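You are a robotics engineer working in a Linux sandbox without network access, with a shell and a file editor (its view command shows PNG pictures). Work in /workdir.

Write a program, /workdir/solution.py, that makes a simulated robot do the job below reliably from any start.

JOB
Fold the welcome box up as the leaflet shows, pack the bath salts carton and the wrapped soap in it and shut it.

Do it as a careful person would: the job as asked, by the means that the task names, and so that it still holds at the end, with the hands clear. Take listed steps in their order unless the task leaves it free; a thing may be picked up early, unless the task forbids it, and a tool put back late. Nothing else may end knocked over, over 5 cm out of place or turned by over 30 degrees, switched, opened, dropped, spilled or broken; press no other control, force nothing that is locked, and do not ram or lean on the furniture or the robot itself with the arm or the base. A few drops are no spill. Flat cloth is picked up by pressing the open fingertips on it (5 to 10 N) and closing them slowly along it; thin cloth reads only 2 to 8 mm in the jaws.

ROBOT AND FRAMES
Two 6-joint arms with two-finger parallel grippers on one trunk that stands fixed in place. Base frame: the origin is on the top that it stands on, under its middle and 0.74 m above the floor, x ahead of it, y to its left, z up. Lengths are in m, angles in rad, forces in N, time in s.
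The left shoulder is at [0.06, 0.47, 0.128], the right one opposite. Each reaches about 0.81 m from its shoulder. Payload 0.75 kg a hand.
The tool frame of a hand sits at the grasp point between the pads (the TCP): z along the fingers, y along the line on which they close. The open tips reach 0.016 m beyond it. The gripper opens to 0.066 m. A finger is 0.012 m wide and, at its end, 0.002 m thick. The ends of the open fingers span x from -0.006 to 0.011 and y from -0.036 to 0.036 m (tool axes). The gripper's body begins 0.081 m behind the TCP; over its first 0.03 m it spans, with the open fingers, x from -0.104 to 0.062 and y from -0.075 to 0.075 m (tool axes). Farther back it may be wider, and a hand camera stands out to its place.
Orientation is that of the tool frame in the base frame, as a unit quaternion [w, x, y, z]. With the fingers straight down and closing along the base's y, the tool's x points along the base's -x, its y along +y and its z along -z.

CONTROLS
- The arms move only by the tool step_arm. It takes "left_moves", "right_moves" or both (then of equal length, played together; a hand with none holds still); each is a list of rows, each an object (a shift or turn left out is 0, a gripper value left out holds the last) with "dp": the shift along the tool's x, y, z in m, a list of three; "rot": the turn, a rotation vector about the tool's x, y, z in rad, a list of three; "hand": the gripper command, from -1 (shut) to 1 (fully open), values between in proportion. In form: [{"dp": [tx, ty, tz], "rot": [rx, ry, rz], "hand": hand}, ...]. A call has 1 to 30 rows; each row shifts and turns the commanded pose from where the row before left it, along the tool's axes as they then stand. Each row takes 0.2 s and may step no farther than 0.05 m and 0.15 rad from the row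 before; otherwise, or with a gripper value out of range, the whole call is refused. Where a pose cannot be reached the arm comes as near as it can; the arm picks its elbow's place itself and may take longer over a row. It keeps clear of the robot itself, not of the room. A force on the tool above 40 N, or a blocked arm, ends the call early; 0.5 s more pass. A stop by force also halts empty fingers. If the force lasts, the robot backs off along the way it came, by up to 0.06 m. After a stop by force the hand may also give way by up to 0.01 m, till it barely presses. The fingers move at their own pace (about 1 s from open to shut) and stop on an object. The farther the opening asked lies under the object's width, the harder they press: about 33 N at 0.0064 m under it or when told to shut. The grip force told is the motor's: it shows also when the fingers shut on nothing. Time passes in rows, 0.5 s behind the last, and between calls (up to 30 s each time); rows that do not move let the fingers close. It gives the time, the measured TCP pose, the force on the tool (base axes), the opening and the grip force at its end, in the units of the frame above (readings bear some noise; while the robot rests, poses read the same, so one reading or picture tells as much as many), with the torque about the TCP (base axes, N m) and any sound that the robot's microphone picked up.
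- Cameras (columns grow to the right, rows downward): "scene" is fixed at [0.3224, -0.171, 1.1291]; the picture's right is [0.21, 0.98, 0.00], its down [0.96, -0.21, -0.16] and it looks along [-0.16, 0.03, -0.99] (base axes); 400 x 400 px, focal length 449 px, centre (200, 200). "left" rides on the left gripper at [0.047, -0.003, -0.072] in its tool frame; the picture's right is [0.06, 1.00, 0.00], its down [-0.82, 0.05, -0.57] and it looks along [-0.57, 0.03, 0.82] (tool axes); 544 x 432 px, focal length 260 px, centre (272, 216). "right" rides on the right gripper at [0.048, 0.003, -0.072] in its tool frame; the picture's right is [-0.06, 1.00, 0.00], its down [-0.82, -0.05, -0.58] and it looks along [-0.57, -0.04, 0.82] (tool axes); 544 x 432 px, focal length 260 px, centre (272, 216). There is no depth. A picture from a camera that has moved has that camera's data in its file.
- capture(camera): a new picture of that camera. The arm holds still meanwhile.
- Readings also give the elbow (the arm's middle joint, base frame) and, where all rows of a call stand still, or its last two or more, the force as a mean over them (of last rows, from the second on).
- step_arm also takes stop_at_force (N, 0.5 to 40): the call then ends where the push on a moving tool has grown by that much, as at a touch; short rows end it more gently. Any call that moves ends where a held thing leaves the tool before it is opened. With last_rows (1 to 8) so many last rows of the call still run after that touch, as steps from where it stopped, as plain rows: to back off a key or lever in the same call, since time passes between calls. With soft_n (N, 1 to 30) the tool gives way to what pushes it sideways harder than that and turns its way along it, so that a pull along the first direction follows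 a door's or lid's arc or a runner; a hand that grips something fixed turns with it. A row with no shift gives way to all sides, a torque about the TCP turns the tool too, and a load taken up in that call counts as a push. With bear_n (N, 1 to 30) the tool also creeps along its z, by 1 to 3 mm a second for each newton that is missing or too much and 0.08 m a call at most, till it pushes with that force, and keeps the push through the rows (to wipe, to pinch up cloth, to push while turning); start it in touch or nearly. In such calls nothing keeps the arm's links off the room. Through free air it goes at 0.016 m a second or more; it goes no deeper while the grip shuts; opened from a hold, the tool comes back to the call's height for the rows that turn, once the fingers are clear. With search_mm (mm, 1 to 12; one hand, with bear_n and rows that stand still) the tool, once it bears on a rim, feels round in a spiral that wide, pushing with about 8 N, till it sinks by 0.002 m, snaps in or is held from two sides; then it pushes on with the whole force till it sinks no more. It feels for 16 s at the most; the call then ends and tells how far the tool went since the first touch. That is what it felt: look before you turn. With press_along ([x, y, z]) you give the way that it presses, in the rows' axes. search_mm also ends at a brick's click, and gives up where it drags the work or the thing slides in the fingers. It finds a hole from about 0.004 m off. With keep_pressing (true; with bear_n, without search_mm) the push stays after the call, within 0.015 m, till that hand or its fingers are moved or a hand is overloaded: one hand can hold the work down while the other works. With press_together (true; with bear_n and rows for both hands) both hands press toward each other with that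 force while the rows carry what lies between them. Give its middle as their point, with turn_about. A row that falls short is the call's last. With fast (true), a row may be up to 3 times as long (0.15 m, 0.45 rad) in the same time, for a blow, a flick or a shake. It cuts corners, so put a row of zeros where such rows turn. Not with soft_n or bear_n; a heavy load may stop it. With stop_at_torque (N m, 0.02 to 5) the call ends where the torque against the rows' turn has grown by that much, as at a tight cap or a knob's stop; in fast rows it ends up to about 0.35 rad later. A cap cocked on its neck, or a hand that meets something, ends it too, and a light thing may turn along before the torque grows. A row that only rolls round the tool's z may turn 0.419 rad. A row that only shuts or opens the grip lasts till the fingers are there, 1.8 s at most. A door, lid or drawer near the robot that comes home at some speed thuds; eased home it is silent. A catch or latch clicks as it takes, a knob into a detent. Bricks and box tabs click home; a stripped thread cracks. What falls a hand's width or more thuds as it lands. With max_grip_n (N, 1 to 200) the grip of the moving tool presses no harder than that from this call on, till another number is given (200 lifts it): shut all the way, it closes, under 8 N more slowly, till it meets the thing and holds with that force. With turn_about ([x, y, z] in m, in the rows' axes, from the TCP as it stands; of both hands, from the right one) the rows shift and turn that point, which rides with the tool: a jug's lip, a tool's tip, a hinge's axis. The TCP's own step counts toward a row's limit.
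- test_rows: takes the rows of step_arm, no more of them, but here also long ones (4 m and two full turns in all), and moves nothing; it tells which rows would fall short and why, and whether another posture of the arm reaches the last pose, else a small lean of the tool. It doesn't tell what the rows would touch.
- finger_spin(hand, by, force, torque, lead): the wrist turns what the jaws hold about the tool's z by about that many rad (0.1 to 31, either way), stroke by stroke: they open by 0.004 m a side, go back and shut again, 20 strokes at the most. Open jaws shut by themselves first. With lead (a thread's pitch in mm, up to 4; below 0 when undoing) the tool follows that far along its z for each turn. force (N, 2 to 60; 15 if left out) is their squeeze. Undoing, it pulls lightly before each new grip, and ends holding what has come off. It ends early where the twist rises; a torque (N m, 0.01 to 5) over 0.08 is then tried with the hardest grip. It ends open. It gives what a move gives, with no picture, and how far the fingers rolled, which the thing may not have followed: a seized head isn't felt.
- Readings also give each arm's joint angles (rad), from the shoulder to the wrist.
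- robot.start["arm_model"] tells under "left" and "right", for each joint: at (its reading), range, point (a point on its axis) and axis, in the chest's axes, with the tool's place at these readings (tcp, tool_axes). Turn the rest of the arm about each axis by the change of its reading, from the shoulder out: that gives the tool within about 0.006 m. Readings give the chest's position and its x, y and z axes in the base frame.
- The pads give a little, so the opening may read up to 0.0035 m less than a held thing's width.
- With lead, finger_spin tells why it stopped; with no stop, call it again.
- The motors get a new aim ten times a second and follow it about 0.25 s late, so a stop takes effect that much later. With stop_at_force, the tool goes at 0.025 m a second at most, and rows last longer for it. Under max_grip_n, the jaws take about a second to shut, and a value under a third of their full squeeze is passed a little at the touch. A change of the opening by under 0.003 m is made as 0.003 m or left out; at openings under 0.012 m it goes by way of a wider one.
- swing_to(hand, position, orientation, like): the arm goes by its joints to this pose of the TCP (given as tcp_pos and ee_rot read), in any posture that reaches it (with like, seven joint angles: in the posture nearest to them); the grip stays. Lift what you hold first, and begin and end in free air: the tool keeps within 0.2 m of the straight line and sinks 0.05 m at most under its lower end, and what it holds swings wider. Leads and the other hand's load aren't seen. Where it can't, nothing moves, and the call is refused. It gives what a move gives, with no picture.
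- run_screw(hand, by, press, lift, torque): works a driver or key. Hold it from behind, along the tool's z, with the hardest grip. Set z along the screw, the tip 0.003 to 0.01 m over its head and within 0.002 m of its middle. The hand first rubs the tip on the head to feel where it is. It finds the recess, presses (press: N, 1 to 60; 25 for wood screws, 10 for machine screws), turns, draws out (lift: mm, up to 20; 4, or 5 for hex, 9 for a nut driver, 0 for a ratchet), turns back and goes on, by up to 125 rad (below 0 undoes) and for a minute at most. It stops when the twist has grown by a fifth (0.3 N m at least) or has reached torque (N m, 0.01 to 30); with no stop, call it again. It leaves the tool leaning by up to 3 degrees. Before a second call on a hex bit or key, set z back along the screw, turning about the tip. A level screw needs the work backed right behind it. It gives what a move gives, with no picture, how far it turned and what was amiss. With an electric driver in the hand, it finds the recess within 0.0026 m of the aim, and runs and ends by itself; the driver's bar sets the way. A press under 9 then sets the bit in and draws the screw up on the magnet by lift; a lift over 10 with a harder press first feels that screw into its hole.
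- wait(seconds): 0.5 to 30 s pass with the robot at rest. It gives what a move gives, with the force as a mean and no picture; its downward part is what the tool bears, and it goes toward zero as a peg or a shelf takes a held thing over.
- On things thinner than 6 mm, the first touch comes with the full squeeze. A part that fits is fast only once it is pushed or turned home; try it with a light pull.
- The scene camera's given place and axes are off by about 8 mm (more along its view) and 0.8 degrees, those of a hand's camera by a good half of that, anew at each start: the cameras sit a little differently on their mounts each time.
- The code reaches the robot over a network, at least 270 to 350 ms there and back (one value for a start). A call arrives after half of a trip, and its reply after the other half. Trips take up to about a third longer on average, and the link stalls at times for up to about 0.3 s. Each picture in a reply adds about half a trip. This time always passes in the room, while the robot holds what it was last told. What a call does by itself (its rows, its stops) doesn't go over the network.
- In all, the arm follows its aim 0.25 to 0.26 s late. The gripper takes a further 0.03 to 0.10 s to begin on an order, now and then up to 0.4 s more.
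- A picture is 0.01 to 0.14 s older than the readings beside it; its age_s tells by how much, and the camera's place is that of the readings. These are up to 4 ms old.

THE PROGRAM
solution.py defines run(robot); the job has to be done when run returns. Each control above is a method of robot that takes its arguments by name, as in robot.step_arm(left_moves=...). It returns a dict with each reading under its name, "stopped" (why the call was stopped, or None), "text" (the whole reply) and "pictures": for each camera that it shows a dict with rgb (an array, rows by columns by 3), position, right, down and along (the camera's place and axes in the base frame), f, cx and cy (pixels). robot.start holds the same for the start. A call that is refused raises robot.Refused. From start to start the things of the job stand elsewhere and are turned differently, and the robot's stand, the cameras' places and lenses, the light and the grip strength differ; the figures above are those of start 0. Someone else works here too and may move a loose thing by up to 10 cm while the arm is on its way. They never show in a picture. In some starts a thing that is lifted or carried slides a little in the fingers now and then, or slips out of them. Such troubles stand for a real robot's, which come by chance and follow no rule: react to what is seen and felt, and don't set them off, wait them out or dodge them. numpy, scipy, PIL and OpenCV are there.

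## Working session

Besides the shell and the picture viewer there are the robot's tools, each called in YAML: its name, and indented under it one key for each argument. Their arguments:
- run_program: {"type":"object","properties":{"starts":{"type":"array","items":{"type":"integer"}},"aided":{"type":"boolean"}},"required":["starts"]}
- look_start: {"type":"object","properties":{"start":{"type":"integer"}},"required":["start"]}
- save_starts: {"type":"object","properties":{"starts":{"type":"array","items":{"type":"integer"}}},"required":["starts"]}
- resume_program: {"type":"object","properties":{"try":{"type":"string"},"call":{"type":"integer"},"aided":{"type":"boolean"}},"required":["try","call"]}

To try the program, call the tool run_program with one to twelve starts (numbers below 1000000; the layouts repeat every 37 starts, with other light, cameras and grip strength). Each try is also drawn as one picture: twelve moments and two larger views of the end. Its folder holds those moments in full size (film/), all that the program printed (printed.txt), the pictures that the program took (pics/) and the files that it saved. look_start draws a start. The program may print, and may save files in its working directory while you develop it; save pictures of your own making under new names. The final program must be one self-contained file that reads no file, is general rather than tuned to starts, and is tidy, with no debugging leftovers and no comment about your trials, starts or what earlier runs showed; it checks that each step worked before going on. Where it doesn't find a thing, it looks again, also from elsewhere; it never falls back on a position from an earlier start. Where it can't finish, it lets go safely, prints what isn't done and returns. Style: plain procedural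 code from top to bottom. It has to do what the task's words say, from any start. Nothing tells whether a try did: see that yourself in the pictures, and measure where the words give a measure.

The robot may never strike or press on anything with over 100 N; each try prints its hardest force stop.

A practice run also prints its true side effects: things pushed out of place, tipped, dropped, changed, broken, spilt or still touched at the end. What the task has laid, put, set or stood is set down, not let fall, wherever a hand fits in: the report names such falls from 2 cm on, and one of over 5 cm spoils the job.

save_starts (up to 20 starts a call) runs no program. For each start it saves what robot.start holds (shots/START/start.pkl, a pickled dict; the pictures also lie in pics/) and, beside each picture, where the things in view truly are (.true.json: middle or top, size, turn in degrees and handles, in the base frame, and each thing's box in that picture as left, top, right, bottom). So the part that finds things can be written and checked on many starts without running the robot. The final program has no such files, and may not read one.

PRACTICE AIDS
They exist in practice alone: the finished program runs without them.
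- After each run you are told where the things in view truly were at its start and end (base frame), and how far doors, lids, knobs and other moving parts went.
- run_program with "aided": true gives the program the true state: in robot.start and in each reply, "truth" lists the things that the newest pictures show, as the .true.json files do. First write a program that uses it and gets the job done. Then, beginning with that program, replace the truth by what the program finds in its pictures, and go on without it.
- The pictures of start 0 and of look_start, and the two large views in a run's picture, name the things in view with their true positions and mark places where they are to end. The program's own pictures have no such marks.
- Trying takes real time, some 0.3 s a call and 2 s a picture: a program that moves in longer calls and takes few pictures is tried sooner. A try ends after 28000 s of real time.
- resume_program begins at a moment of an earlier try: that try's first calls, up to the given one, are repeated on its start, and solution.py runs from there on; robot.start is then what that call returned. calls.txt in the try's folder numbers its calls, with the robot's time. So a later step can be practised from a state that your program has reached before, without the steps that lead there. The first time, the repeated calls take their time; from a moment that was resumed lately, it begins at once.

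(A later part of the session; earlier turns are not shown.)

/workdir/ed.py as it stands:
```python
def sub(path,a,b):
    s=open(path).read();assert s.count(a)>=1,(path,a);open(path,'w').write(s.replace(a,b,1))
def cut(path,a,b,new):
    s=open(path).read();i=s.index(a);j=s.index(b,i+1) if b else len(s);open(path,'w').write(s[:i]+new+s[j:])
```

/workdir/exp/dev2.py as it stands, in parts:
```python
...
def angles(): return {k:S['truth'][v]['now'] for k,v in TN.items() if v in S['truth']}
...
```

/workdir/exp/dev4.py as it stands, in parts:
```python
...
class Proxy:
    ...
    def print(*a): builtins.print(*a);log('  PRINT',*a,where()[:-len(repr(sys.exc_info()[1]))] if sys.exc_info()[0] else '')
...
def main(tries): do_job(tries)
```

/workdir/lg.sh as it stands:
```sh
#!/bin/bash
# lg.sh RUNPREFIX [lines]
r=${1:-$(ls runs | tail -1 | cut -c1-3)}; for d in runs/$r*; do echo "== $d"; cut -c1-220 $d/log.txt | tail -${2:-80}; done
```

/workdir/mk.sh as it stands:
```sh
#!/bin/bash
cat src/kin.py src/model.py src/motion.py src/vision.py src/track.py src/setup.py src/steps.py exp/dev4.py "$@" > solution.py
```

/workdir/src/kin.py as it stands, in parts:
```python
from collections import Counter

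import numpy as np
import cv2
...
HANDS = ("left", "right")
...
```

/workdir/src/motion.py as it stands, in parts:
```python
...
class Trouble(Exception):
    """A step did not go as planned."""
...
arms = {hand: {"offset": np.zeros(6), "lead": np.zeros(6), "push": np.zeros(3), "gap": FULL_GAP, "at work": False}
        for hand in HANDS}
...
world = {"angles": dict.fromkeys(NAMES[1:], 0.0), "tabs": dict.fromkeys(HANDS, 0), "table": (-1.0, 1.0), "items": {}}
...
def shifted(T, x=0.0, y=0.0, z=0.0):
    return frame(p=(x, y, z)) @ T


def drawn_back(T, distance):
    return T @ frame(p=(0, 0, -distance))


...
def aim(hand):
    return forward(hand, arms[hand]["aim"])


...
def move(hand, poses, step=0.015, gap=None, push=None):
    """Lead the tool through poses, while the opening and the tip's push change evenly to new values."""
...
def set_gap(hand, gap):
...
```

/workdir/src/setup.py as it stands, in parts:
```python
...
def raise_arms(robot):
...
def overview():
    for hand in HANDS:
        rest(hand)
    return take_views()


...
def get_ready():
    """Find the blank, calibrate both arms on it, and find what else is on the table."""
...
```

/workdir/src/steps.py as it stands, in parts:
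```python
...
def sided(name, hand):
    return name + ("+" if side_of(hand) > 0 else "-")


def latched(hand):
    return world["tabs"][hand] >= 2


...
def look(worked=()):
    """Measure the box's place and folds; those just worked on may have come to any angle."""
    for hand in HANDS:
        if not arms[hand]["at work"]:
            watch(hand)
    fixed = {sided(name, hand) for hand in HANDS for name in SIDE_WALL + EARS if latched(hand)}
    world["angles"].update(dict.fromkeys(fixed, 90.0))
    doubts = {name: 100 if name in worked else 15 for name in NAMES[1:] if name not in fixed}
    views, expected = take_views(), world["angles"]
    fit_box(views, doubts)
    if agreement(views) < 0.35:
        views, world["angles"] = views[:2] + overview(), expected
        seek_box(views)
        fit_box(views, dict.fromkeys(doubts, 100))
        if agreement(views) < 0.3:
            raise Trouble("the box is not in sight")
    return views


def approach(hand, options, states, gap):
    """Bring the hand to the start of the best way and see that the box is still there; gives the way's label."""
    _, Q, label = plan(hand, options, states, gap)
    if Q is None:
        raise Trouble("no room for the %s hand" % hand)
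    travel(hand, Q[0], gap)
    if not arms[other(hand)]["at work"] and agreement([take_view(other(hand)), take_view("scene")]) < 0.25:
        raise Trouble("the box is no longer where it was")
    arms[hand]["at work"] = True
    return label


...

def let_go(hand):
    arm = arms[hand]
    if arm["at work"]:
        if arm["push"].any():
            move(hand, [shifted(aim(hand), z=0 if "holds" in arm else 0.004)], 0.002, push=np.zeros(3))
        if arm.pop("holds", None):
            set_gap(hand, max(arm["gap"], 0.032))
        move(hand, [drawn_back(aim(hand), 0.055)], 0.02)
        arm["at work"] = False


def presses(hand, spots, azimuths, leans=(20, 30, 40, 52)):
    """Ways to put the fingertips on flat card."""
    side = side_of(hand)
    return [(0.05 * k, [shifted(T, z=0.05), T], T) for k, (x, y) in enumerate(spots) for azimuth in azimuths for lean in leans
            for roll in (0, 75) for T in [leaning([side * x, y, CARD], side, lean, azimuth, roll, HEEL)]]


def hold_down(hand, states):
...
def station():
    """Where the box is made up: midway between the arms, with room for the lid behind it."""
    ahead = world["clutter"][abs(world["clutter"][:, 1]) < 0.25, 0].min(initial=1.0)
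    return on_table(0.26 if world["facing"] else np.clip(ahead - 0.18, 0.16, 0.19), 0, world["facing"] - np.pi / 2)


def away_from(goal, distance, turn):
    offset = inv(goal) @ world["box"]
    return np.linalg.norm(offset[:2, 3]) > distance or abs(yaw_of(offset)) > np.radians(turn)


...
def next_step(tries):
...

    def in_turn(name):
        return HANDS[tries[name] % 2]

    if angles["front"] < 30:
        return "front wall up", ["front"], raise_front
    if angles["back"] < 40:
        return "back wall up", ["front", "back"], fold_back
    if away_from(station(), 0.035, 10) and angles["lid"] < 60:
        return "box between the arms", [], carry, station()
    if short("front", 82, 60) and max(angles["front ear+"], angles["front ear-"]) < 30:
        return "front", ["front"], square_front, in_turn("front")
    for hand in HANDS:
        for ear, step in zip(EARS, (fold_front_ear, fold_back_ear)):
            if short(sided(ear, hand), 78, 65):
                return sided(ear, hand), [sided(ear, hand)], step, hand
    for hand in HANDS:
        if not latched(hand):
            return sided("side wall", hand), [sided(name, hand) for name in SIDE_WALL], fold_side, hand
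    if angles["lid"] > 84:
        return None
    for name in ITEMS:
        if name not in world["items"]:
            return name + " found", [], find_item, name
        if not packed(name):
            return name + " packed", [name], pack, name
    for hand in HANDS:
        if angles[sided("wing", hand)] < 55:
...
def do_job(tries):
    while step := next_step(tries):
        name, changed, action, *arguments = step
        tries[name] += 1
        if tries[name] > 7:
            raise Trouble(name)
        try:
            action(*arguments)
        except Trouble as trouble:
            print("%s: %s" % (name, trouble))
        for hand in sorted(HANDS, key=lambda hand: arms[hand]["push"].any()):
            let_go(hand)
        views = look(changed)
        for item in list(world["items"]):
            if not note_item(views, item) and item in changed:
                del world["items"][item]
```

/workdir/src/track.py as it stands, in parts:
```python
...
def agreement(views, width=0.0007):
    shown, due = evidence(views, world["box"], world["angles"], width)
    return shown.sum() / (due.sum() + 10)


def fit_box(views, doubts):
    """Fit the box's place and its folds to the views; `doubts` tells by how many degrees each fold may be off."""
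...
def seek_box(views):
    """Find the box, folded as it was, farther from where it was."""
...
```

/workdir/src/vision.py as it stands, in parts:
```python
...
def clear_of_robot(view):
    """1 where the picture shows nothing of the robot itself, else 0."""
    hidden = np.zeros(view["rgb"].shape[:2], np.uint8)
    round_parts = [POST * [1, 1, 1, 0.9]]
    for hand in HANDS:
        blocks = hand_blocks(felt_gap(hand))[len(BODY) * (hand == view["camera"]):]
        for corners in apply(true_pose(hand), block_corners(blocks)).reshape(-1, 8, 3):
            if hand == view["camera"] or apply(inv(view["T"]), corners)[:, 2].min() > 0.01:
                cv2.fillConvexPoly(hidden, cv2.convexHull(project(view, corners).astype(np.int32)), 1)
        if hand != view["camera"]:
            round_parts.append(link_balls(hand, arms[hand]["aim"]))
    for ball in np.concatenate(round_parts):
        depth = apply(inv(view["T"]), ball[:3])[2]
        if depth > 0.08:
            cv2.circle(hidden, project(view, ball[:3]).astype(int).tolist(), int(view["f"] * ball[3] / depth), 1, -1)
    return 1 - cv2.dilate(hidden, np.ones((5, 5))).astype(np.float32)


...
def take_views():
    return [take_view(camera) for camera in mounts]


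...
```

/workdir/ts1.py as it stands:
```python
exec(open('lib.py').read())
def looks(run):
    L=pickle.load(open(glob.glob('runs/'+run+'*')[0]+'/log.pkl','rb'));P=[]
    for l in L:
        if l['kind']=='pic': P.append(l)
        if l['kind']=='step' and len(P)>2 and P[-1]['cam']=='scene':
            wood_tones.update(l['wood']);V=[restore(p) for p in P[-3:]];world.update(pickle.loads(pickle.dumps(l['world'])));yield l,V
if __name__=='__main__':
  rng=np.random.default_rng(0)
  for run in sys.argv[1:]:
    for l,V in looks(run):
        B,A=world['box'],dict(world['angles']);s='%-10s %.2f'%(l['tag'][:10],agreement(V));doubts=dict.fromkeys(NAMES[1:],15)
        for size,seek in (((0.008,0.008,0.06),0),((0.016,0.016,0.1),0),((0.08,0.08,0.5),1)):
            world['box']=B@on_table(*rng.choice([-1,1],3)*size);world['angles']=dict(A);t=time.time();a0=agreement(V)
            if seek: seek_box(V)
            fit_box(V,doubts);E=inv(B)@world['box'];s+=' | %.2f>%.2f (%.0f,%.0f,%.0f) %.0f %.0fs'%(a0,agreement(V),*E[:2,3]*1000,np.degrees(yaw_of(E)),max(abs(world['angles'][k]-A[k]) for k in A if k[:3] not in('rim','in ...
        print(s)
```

```bash
cd /workdir && python3 - <<'E'
from ed import *
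f='src/steps.py'
sub(f,'np.clip(ahead - 0.18, 0.16, 0.19)','np.clip(ahead - 0.17, 0.177, 0.19)')
cut(f,'    views, expected = take_views(), world["angles"]','def approach(','''    views, expected = take_views(), world["angles"]
    for attempt in range(4):
        if attempt == 2:
            views, world["angles"] = views[:2] + overview(), expected
            seek_box(views)
        fit_box(views, dict.fromkeys(doubts, 100) if attempt == 3 else doubts)
        if agreement(views) > (0.53, 0.42, 0.5, 0.33)[attempt]:
            return views
    raise Trouble("the box is not in sight")


''')
cut(f,'def let_go(hand):','def presses','''def let_go(hand):
    """Ease off, open and draw back; a stop on the way is no reason to stay."""
    arm = arms[hand]
    for _ in range(3):
        if not arm["at work"]:
            return
        with suppress(Trouble):
            if arm["push"].any():
                move(hand, [shifted(aim(hand), z=0 if "holds" in arm else 0.004)], 0.002, push=np.zeros(3))
            if arm.pop("holds", None):
                set_gap(hand, max(arm["gap"], 0.032))
            move(hand, [drawn_back(aim(hand), 0.055)], 0.02)
            arm["at work"] = False
    if arm["at work"]:
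        raise Trouble("the %s hand cannot get clear" % hand)


''')
sub('src/kin.py','from collections import Counter\n','from collections import Counter\nfrom contextlib import suppress\n')
sub(f,'''    if away_from(station(), 0.035, 10) and angles["lid"] < 60:''','''    if away_from(station(), *((0.008, 3) if world.get("cramped") else (0.025, 8))) and angles["lid"] < 30:''')
sub(f,'''    for hand in HANDS:
        if not latched(hand):
            return sided("side wall"''','''    if abs(angles["front"] - 91) > 5 and not any(map(latched, HANDS)) and tries["front square"] < 2 + tries[sided("side wall", "left")]:
        return "front square", ["front"], straighten_front, in_turn("front square")
    for hand in HANDS:
        if not latched(hand):
            return sided("side wall"''')
sub(f,'angles["lid"] > 84','angles["lid"] + angles["back"] > 176')
sub(f,'''        try:
            action(*arguments)
        except Trouble as trouble:
            print("%s: %s" % (name, trouble))
        for hand in sorted(HANDS, key=lambda hand: arms[hand]["push"].any()):
            let_go(hand)
''','''        try:
            world["cramped"] = False
            action(*arguments)
        except Trouble as trouble:
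            print("%s: %s" % (name, trouble))
            world["cramped"] = "no room" in str(trouble)
        let_go_both()
''')
sub(f,'def presses','''def let_go_both():
    for hand in sorted(HANDS, key=lambda hand: arms[hand]["push"].any()):
        let_go(hand)


def presses''')
E
cat > src/main.py <<'E'


def run(robot):
    try:
        raise_arms(robot)
        get_ready()
        do_job(Counter())
        print("The box is folded, packed and shut.")
    except Trouble as trouble:
        print("Not done: %s." % trouble)
        with suppress(Trouble):
            let_go_both()
E
cat > fin.sh <<'E'
#!/bin/bash
cat src/kin.py src/model.py src/motion.py src/vision.py src/track.py src/setup.py src/steps.py src/main.py > solution.py
E
chmod +x fin.sh; sed -i 's/^STOP=.*/STOP=lambda s,tries:tries[s[0]]>=(7 if "up" in s[0] else 3)/' exp/dev4.py; ./dr.sh - 30 29 | cut -c1-170; ./mk.sh; python3 -c "import solution"
```

```text
30 RF[b 6,26] RF[w 31,23] RF(-5,-21,-124) RF FB(6,-14,-118) FB C(18,0,-90) SF fe be fe be S S P P w w T q q L | 1187s cpu 15
29 RF[b 1,20] RF[w 30,26] RF(-1,-24,-108) RF FB(8,-14,-114) FB C(18,0,-90) SF fe be fe be S S P P w w T q q L | 1242s cpu 16
```

run_program:
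  starts: [1,2,30,13]
  aided: true

```text
start 1: the program ran to its end; ended at 1300 s after 793 calls; force stops 0; side effects: none; picture: runs/060_start1/film.png
truly, at the start (base frame, m): welcome box middle [0.113, -0.15, 0.001], turned -110.0 degrees; bath salts carton middle [0.101, 0.134, 0.009], turned 103.0 degrees; welcome box inside top [0.117, -0.151, 0.002], turned -110.0 degrees; wrapped soap middle [0.412, 0.095, 0.009], turned -36.0 degrees; welcome box left lid wing middle [0.306, -0.114, 0.001], turned to 0.0 degrees (shut 90.0, open 0.0); welcome box left back ear middle [0.228, -0.076, 0.001], turned to 0.0 degrees (shut 90.0, open 0.0); welcome box left inner wall middle [0.172, 0.016, 0.001], turned to 0.0 degrees (shut 90.0, open 0.0); welcome box left wall top middle [0.162, -0.013, 0.001], turned to 0.0 degrees (shut 90.0, open 0.0); welcome box left outer wall middle [0.152, -0.042, 0.001], turned to -0.0 degrees (shut 90.0, open 0.0); leaflet middle [0.524, -0.191, 0.133], turned -85.0 degrees; guest shampoo miniature middle [0.44, 0.25, 0.028], turned 171.0 degrees; welcome box lid middle [0.271, -0.206, 0.001], turned to -0.0 degrees (shut 90.0, open 0.0); welcome box tuck flap middle [0.346, -0.233, 0.001], turned to -0.0 degrees (shut 90.0, open 0.0); welcome box back wall middle [0.193, -0.178, 0.001], turned to -0.0 degrees (shut 90.0, open 0.0); welcome box right lid wing middle [0.239, -0.3, 0.001], turned to 0.0 degrees (shut 90.0, open 0.0); welcome box right back ear middle [0.155, -0.279, 0.001], turned to 0.0 degrees (shut 90.0, open 0.0)
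truly, at the end (base frame, m): welcome box left wall top middle [0.219, 0.088, 0.058], turned to 88.2 degrees (shut 90.0, open 0.0); welcome box right wall top middle [0.198, -0.079, 0.058], turned to 88.4 degrees (shut 90.0, open 0.0); welcome box left lid wing middle [0.217, 0.078, 0.035], turned to 98.9 degrees (shut 90.0, open 0.0); welcome box left outer wall middle [0.219, 0.09, 0.03], turned to 89.6 degrees (shut 90.0, open 0.0); welcome box right lid wing middle [0.198, -0.069, 0.035], turned to 98.2 degrees (shut 90.0, open 0.0); welcome box left inner wall middle [0.218, 0.085, 0.03], turned to 91.8 degrees (shut 90.0, open 0.0); welcome box right outer wall middle [0.197, -0.081, 0.03], turned to 89.5 degrees (shut 90.0, open 0.0); welcome box right inner wall middle [0.198, -0.076, 0.03], turned to 91.3 degrees (shut 90.0, open 0.0); welcome box lid middle [0.208, 0.005, 0.056], turned to 91.0 degrees (shut 90.0, open 0.0); welcome box front wall middle [0.152, 0.012, 0.029], turned to 89.3 degrees (shut 90.0, open 0.0); welcome box back wall middle [0.263, -0.002, 0.03], turned to 91.1 degrees (shut 90.0, open 0.0); guest shampoo miniature middle [0.44, 0.25, 0.028], turned 171.0 degrees; leaflet middle [0.524, -0.191, 0.133], turned -85.0 degrees
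truly, parts that move: welcome box left lid wing turns from 90 (shut) to 0 (open) degrees: 0 at the start, 0 to 171.8 on the way, 98.9 at the end; welcome box left back ear turns from 90 (shut) to 0 (open) degrees: 0 at the start, 0 to 148.7 on the way, 89.5 at the end; welcome box left inner wall turns from 90 (shut) to 0 (open) degrees: 0 at the start, -0.1 to 106.3 on the way, 91.8 at the end; welcome box left wall top turns from 90 (shut) to 0 (open) degrees: 0 at the start, -0.1 to 103.8 on the way, 88.2 at the end; welcome box left outer wall turns from 90 (shut) to 0 (open) degrees: -0 at the start, -0.1 to 90.4 on the way, 89.6 at the end; welcome box lid turns from 90 (shut) to 0 (open) degrees: -0 at the start, -28.5 to 91 on the way, 91 at the end; welcome box tuck flap turns from 90 (shut) to 0 (open) degrees: -0 at the start, -0 to 122.4 on the way, 88.5 at the end; welcome box back wall turns from 90 (shut) to 0 (open) degrees: -0 at the start, -0.1 to 140.3 on the way, 91.1 at the end
wrapped soap packed: no way to pick up the wrapped soap

start 2: the program ran to its end; ended at 1358 s after 810 calls; force stops 0; side effects: none; picture: runs/060_start2/film.png
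truly, at the start (base frame, m): welcome box middle [0.056, -0.204, 0.001], turned -58.0 degrees; bath salts carton middle [0.2, 0.104, 0.009], turned 129.0 degrees; welcome box inside top [0.059, -0.202, 0.002], turned -58.0 degrees; wrapped soap middle [0.361, 0.076, 0.009], turned 6.0 degrees; leaflet middle [0.495, -0.205, 0.133], turned -102.0 degrees; guest shampoo miniature middle [0.44, 0.25, 0.028], turned 171.0 degrees; welcome box right inner wall middle [0.149, -0.353, 0.001], turned to 0.0 degrees (shut 90.0, open 0.0); welcome box right wall top middle [0.133, -0.327, 0.001], turned to 0.0 degrees (shut 90.0, open 0.0); welcome box right back ear middle [0.184, -0.252, 0.001], turned to 0.0 degrees (shut 90.0, open 0.0); welcome box right lid wing middle [0.252, -0.198, 0.001], turned to 0.0 degrees (shut 90.0, open 0.0); welcome box right outer wall middle [0.117, -0.301, 0.001], turned to -0.0 degrees (shut 90.0, open 0.0); welcome box right front ear middle [0.043, -0.34, 0.001], turned to -0.0 degrees (shut 90.0, open 0.0)
truly, at the end (base frame, m): welcome box left wall top middle [0.194, 0.088, 0.058], turned to 88.6 degrees (shut 90.0, open 0.0); welcome box right wall top middle [0.194, -0.079, 0.058], turned to 88.5 degrees (shut 90.0, open 0.0); welcome box left lid wing middle [0.193, 0.079, 0.035], turned to 98.9 degrees (shut 90.0, open 0.0); welcome box left outer wall middle [0.194, 0.09, 0.03], turned to 89.6 degrees (shut 90.0, open 0.0); welcome box right lid wing middle [0.193, -0.07, 0.035], turned to 98.2 degrees (shut 90.0, open 0.0); welcome box left inner wall middle [0.194, 0.086, 0.03], turned to 91.4 degrees (shut 90.0, open 0.0); welcome box right outer wall middle [0.194, -0.082, 0.03], turned to 89.5 degrees (shut 90.0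, open 0.0); welcome box right inner wall middle [0.194, -0.077, 0.03], turned to 91.3 degrees (shut 90.0, open 0.0); welcome box lid middle [0.194, 0.004, 0.056], turned to 91.0 degrees (shut 90.0, open 0.0); welcome box front wall middle [0.138, 0.005, 0.029], turned to 89.3 degrees (shut 90.0, open 0.0); welcome box tuck flap middle [0.14, 0.005, 0.028], turned to 88.5 degrees (shut 90.0, open 0.0); welcome box back wall middle [0.249, 0.004, 0.03], turned to 91.1 degrees (shut 90.0, open 0.0); guest shampoo miniature middle [0.44, 0.25, 0.028], turned 171.0 degrees; leaflet middle [0.495, -0.205, 0.133], turned -102.0 degrees
truly, parts that move: welcome box right inner wall turns from 90 (shut) to 0 (open) degrees: 0 at the start, -3.4 to 96 on the way, 91.3 at the end; welcome box right wall top turns from 90 (shut) to 0 (open) degrees: 0 at the start, -3.8 to 104 on the way, 88.5 at the end; welcome box right back ear turns from 90 (shut) to 0 (open) degrees: 0 at the start, -0.1 to 147.6 on the way, 89.5 at the end; welcome box right lid wing turns from 90 (shut) to 0 (open) degrees: 0 at the start, 0 to 171.5 on the way, 98.2 at the end; welcome box right outer wall turns from 90 (shut) to 0 (open) degrees: -0 at the start, -7.1 to 90.4 on the way, 89.5 at the end; welcome box right front ear turns from 90 (shut) to 0 (open) degrees: -0 at the start, -32.8 to 144.9 on the way, 89.5 at the end; welcome box back wall turns from 90 (shut) to 0 (open) degrees: -0 at the start, -0.5 to 139.3 on the way, 91.1 at the end; welcome box lid turns from 90 (shut) to 0 (open) degrees: -0 at the start, -28.2 to 91 on the way, 91 at the end
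front wall up: out of reach

start 30: the program ran to its end; ended at 237 s after 150 calls; force stops 0; side effects: none; picture: runs/060_start30/film.png
truly, at the start (base frame, m): welcome box middle [0.027, -0.164, 0.001], turned -124.0 degrees; bath salts carton middle [0.12, 0.197, 0.009], turned 160.0 degrees; welcome box inside top [0.03, -0.166, 0.002], turned -124.0 degrees; wrapped soap middle [0.314, 0.083, 0.009], turned -20.0 degrees; guest shampoo miniature middle [0.39, 0.3, 0.028], turned 171.0 degrees; leaflet middle [0.428, -0.211, 0.133], turned -85.0 degrees; welcome box tuck flap middle [0.232, -0.303, 0.001], turned to -0.0 degrees (shut 90.0, open 0.0); welcome box lid middle [0.166, -0.258, 0.001], turned to -0.0 degrees (shut 90.0, open 0.0); welcome box left lid wing middle [0.223, -0.177, 0.001], turned to 0.0 degrees (shut 90.0, open 0.0); welcome box right lid wing middle [0.112, -0.341, 0.001], turned to 0.0 degrees (shut 90.0, open 0.0); welcome box back wall middle [0.097, -0.211, 0.001], turned to -0.0 degrees (shut 90.0, open 0.0); welcome box left back ear middle [0.156, -0.121, 0.001], turned to 0.0 degrees (shut 90.0, open 0.0); welcome box right back ear middle [0.035, -0.3, 0.001], turned to 0.0 degrees (shut 90.0, open 0.0)
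truly, at the end (base frame, m): welcome box middle [0.027, -0.164, 0.001], turned -124.0 degrees; bath salts carton middle [0.061, 0.257, 0.009], turned 162.0 degrees; welcome box inside top [0.03, -0.166, 0.002], turned -124.0 degrees; wrapped soap middle [0.314, 0.083, 0.009], turned -20.0 degrees; welcome box right front ear middle [-0.102, -0.207, 0.001], turned to -0.0 degrees (shut 90.0, open 0.0); welcome box left inner wall middle [0.125, -0.018, 0.001], turned to 0.0 degrees (shut 90.0, open 0.0); welcome box left wall top middle [0.108, -0.044, 0.001], turned to 0.0 degrees (shut 90.0, open 0.0); welcome box left outer wall middle [0.091, -0.069, 0.001], turned to -0.0 degrees (shut 90.0, open 0.0); welcome box left front ear middle [0.019, -0.028, 0.001], turned to -0.0 degrees (shut 90.0, open 0.0); welcome box right wall top middle [-0.055, -0.284, 0.001], turned to 0.0 degrees (shut 90.0, open 0.0); welcome box right inner wall middle [-0.072, -0.309, 0.001], turned to 0.0 degrees (shut 90.0, open 0.0); welcome box right outer wall middle [-0.037, -0.259, 0.001], turned to -0.0 degrees (shut 90.0, open 0.0); welcome box left back ear middle [0.156, -0.121, 0.001], turned to 0.0 degrees (shut 90.0, open 0.0); welcome box front wall middle [-0.043, -0.117, 0.001], turned to 0.0 degrees (shut 90.0, open 0.0); welcome box right back ear middle [0.035, -0.3, 0.001], turned to 0.0 degrees (shut 90.0, open 0.0); welcome box back wall middle [0.097, -0.211, 0.001], turned to -0.0 degrees (shut 90.0, open 0.0)
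truly, parts that move: welcome box tuck flap turns from 90 (shut) to 0 (open) degrees: -0 at the start, -0 to -0 on the way, -0 at the end; welcome box lid turns from 90 (shut) to 0 (open) degrees: -0 at the start, -0 to -0 on the way, -0 at the end; welcome box left lid wing turns from 90 (shut) to 0 (open) degrees: 0 at the start, 0 to 0 on the way, 0 at the end; welcome box right lid wing turns from 90 (shut) to 0 (open) degrees: 0 at the start, 0 to 0 on the way, 0 at the end; welcome box back wall turns from 90 (shut) to 0 (open) degrees: -0 at the start, -0 to -0 on the way, -0 at the end; welcome box left back ear turns from 90 (shut) to 0 (open) degrees: 0 at the start, 0 to 0 on the way, 0 at the end; welcome box right back ear turns from 90 (shut) to 0 (open) degrees: 0 at the start, 0 to 0 on the way, 0 at the end; welcome box left outer wall turns from 90 (shut) to 0 (open) degrees: -0 at the start, -0 to -0 on the way, -0 at the end
front wall up: no way to pick up the wrapped soap
front wall up: no way to pick up the wrapped soap
front wall up: no way to pick up the wrapped soap
front wall up: no way to pick up the wrapped soap
front wall up: no way to pick up the wrapped soap
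front wall up: no way to pick up the wrapped soap

start 13: the program ran to its end; ended at 1121 s after 675 calls; force stops 0; side effects: none; picture: runs/060_start13/film.png
truly, at the start (base frame, m): welcome box middle [0.163, 0.022, 0.001], turned 56.0 degrees; bath salts carton middle [0.217, -0.2, 0.009], turned -29.0 degrees; welcome box inside top [0.16, 0.024, 0.002], turned 56.0 degrees; wrapped soap middle [0.106, -0.209, 0.01], turned 151.0 degrees; welcome box front wall middle [0.233, -0.026, 0.001], turned to 0.0 degrees (shut 90.0, open 0.0); welcome box right front ear middle [0.293, 0.064, 0.001], turned to -0.0 degrees (shut 90.0, open 0.0); welcome box left front ear middle [0.171, -0.114, 0.001], turned to -0.0 degrees (shut 90.0, open 0.0); welcome box right outer wall middle [0.228, 0.116, 0.001], turned to -0.0 degrees (shut 90.0, open 0.0); welcome box right wall top middle [0.245, 0.142, 0.001], turned to -0.0 degrees (shut 90.0, open 0.0); welcome box right inner wall middle [0.262, 0.167, 0.001], turned to -0.0 degrees (shut 90.0, open 0.0); welcome box left outer wall middle [0.099, -0.073, 0.001], turned to -0.0 degrees (shut 90.0, open 0.0); welcome box back wall middle [0.093, 0.069, 0.001], turned to -0.0 degrees (shut 90.0, open 0.0); welcome box left wall top middle [0.081, -0.098, 0.001], turned to -0.0 degrees (shut 90.0, open 0.0); welcome box left inner wall middle [0.064, -0.123, 0.001], turned to -0.0 degrees (shut 90.0, open 0.0); welcome box left back ear middle [0.034, -0.021, 0.001], turned to 0.0 degrees (shut 90.0, open 0.0); welcome box lid middle [0.025, 0.116, 0.001], turned to 0.0 degrees (shut 90.0, open 0.0)
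truly, at the end (base frame, m): welcome box middle [0.267, 0.006, 0.001], turned 93.0 degrees; bath salts carton middle [0.22, -0.32, 0.009], turned -31.0 degrees; welcome box inside top [0.263, 0.006, 0.002], turned 93.0 degrees; wrapped soap middle [-0.014, -0.239, 0.009], turned 150.0 degrees; welcome box right inner wall middle [0.263, 0.102, 0.059], turned to 75.6 degrees (shut 90.0, open 0.0); welcome box right wall top middle [0.262, 0.128, 0.048], turned to 35.2 degrees (shut 90.0, open 0.0); welcome box left front ear middle [0.303, -0.079, 0.028], turned to 82.7 degrees (shut 90.0, open 0.0); welcome box right front ear middle [0.295, 0.092, 0.028], turned to 86.8 degrees (shut 90.0, open 0.0); welcome box right outer wall middle [0.263, 0.11, 0.023], turned to 50.5 degrees (shut 90.0, open 0.0); welcome box right lid wing middle [0.156, 0.1, 0.101], turned to 0.6 degrees (shut 90.0, open 0.0); welcome box left lid wing middle [0.165, -0.097, 0.101], turned to 0.4 degrees (shut 90.0, open 0.0); welcome box left inner wall middle [0.275, -0.169, 0.006], turned to -0.1 degrees (shut 90.0, open 0.0); welcome box left wall top middle [0.274, -0.139, 0.004], turned to 0.5 degrees (shut 90.0, open 0.0); welcome box right back ear middle [0.222, 0.088, 0.034], turned to 87.9 degrees (shut 90.0, open 0.0); welcome box left back ear middle [0.229, -0.08, 0.035], turned to 88.4 degrees (shut 90.0, open 0.0); welcome box left outer wall middle [0.272, -0.108, 0.003], turned to 3.1 degrees (shut 90.0, open 0.0)
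truly, parts that move: welcome box front wall turns from 90 (shut) to 0 (open) degrees: 0 at the start, -17 to 151.7 on the way, 89.3 at the end; welcome box right front ear turns from 90 (shut) to 0 (open) degrees: -0 at the start, -25.5 to 145.9 on the way, 86.8 at the end; welcome box left front ear turns from 90 (shut) to 0 (open) degrees: -0 at the start, -25.5 to 146.8 on the way, 82.7 at the end; welcome box right outer wall turns from 90 (shut) to 0 (open) degrees: -0 at the start, -1.7 to 90.5 on the way, 50.5 at the end; welcome box right wall top turns from 90 (shut) to 0 (open) degrees: -0 at the start, -0.2 to 68.7 on the way, 35.2 at the end; welcome box right inner wall turns from 90 (shut) to 0 (open) degrees: -0 at the start, -0.5 to 128 on the way, 75.6 at the end; welcome box left outer wall turns from 90 (shut) to 0 (open) degrees: -0 at the start, -0.5 to 15.2 on the way, 3.1 at the end; welcome box back wall turns from 90 (shut) to 0 (open) degrees: -0 at the start, -0 to 137.4 on the way, 71 at the end
```

```bash
cd /workdir && ./lg.sh 060 14
```

```text
== runs/060_start1
587 #18 wing crease+ right t=988 cpu=85 p109
618   look 0.58 (206,4,-97) err(1,0,-0) L=-9/-10 w+=75/76
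618 #19 tuck left t=1040 cpu=88 p114
649   look 0.58 (207,5,-98) err(0,0,-0) L=-10/-9 T=70/69
649 #20 wing- left t=1091 cpu=90 p119
692   look 0.60 (206,5,-98) err(0,1,-0) L=-13/-12 w-=100/99
692 #21 wrapped soap packed wrapped soap t=1152 cpu=92 p124
695   PRINT wrapped soap packed: no way to pick up the wrapped soap do_job pack put 
701   look 0.60 (206,5,-98) err(-0,1,-0)
701 #22 wing+ right t=1166 cpu=94 p127
746   look 0.61 (206,6,-97) err(0,1,-0) L=-13/-13 w+=97/98
746 #23 lid shut left t=1230 cpu=96 p132
793   look 0.69 (206,6,-97) err(1,1,-0) L=92/91 T=85/88 w-=90/99
793 #24 end t=1298 cpu=98 p137
== runs/060_start13
429 #14 front ear- right t=747 cpu=61 p89
461   look 0.56 (265,-3,90) err(1,-0,-0) r+=-4/1 fe-=84/84
461 #15 back ear- right t=802 cpu=64 p94
489   look 0.58 (266,-3,90) err(1,-1,0) r+=-5/1 be-=89/88
489 #16 side wall+ left t=850 cpu=67 p99
559   look 0.59 (266,-0,92) err(2,0,0) B=70 L=-15 fe+=88/87 o+=52/50 r+=12/36 i+=91/68 o-=9/3 r-=-6/1
559 #17 side wall+ left t=955 cpu=70 p104
617   look 0.59 (268,1,92) err(2,-0,0) o+=50/49 r+=20/38 i+=90/73 o-=8/3 r-=-5/1
617 #18 side wall+ left t=1037 cpu=73 p109
660   FORCE left [0.1, 0.6, 31.7]
661   FORCE left [-0.4, 0.8, 36.3]
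675   look 0.59 (271,3,92) err(2,-1,0) o+=51/50 r+=25/35 i+=85/76 o-=8/3 r-=-4/0
675 #19 side wall+ left t=1119 cpu=76 p114
675 stopped
== runs/060_start2
578   look 0.56 (192,3,-90) err(-0,0,1)
578 #19 wing crease- left t=994 cpu=89 p112
607   look 0.57 (192,5,-90) err(0,-0,0) L=-8/-10 w-=78/77
607 #20 wing crease+ right t=1044 cpu=91 p117
638   look 0.58 (192,4,-90) err(0,-1,-0) L=-7/-9 w+=75/76
638 #21 tuck left t=1095 cpu=93 p122
674   look 0.57 (192,6,-90) err(0,0,-0) L=-8/-9 T=68/68
674 #22 wing- left t=1155 cpu=96 p127
719   look 0.60 (192,7,-90) err(-0,0,0) L=-12/-12 w-=100/99
719 #23 wing+ right t=1221 cpu=98 p132
764   look 0.61 (193,7,-90) err(0,0,-0) L=-12/-12 w+=97/98
764 #24 lid shut left t=1287 cpu=100 p137
810   look 0.66 (193,6,-90) err(-0,0,-0) L=91/91 T=106/88 w+=89/98 w-=90/99
810 #25 end t=1356 cpu=103 p142
== runs/060_start30
104 #3 front wall up t=159 cpu=18 p30
108   PRINT front wall up: no way to pick up the wrapped soap do_job raise_front clear_way put 
115   look 0.53 (25,-163,-124) err(-0,0,-0) F=1/0
115 #4 front wall up t=177 cpu=21 p33
119   PRINT front wall up: no way to pick up the wrapped soap do_job raise_front clear_way put 
126   look 0.53 (25,-163,-124) err(-0,-0,-0) F=0/0
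126 #5 front wall up t=196 cpu=24 p36
130   PRINT front wall up: no way to pick up the wrapped soap do_job raise_front clear_way put 
137   look 0.53 (25,-163,-124) err(-1,0,-0) F=0/0
137 #6 front wall up t=214 cpu=27 p39
141   PRINT front wall up: no way to pick up the wrapped soap do_job raise_front clear_way put 
150   look 0.54 (25,-163,-124) err(-0,0,-0) F=1/0
150 #7 front wall up t=235 cpu=30 p42
150 stopped
```

```bash
cd /workdir && wc -l src/*.py && cat mk.sh fin.sh
```

```text
  126 src/kin.py
   12 src/main.py
   81 src/model.py
  341 src/motion.py
   75 src/setup.py
  784 src/steps.py
  106 src/track.py
  332 src/vision.py
 1857 total
#!/bin/bash
cat src/kin.py src/model.py src/motion.py src/vision.py src/track.py src/setup.py src/steps.py exp/dev4.py "$@" > solution.py
#!/bin/bash
cat src/kin.py src/model.py src/motion.py src/vision.py src/track.py src/setup.py src/steps.py src/main.py > solution.py
```

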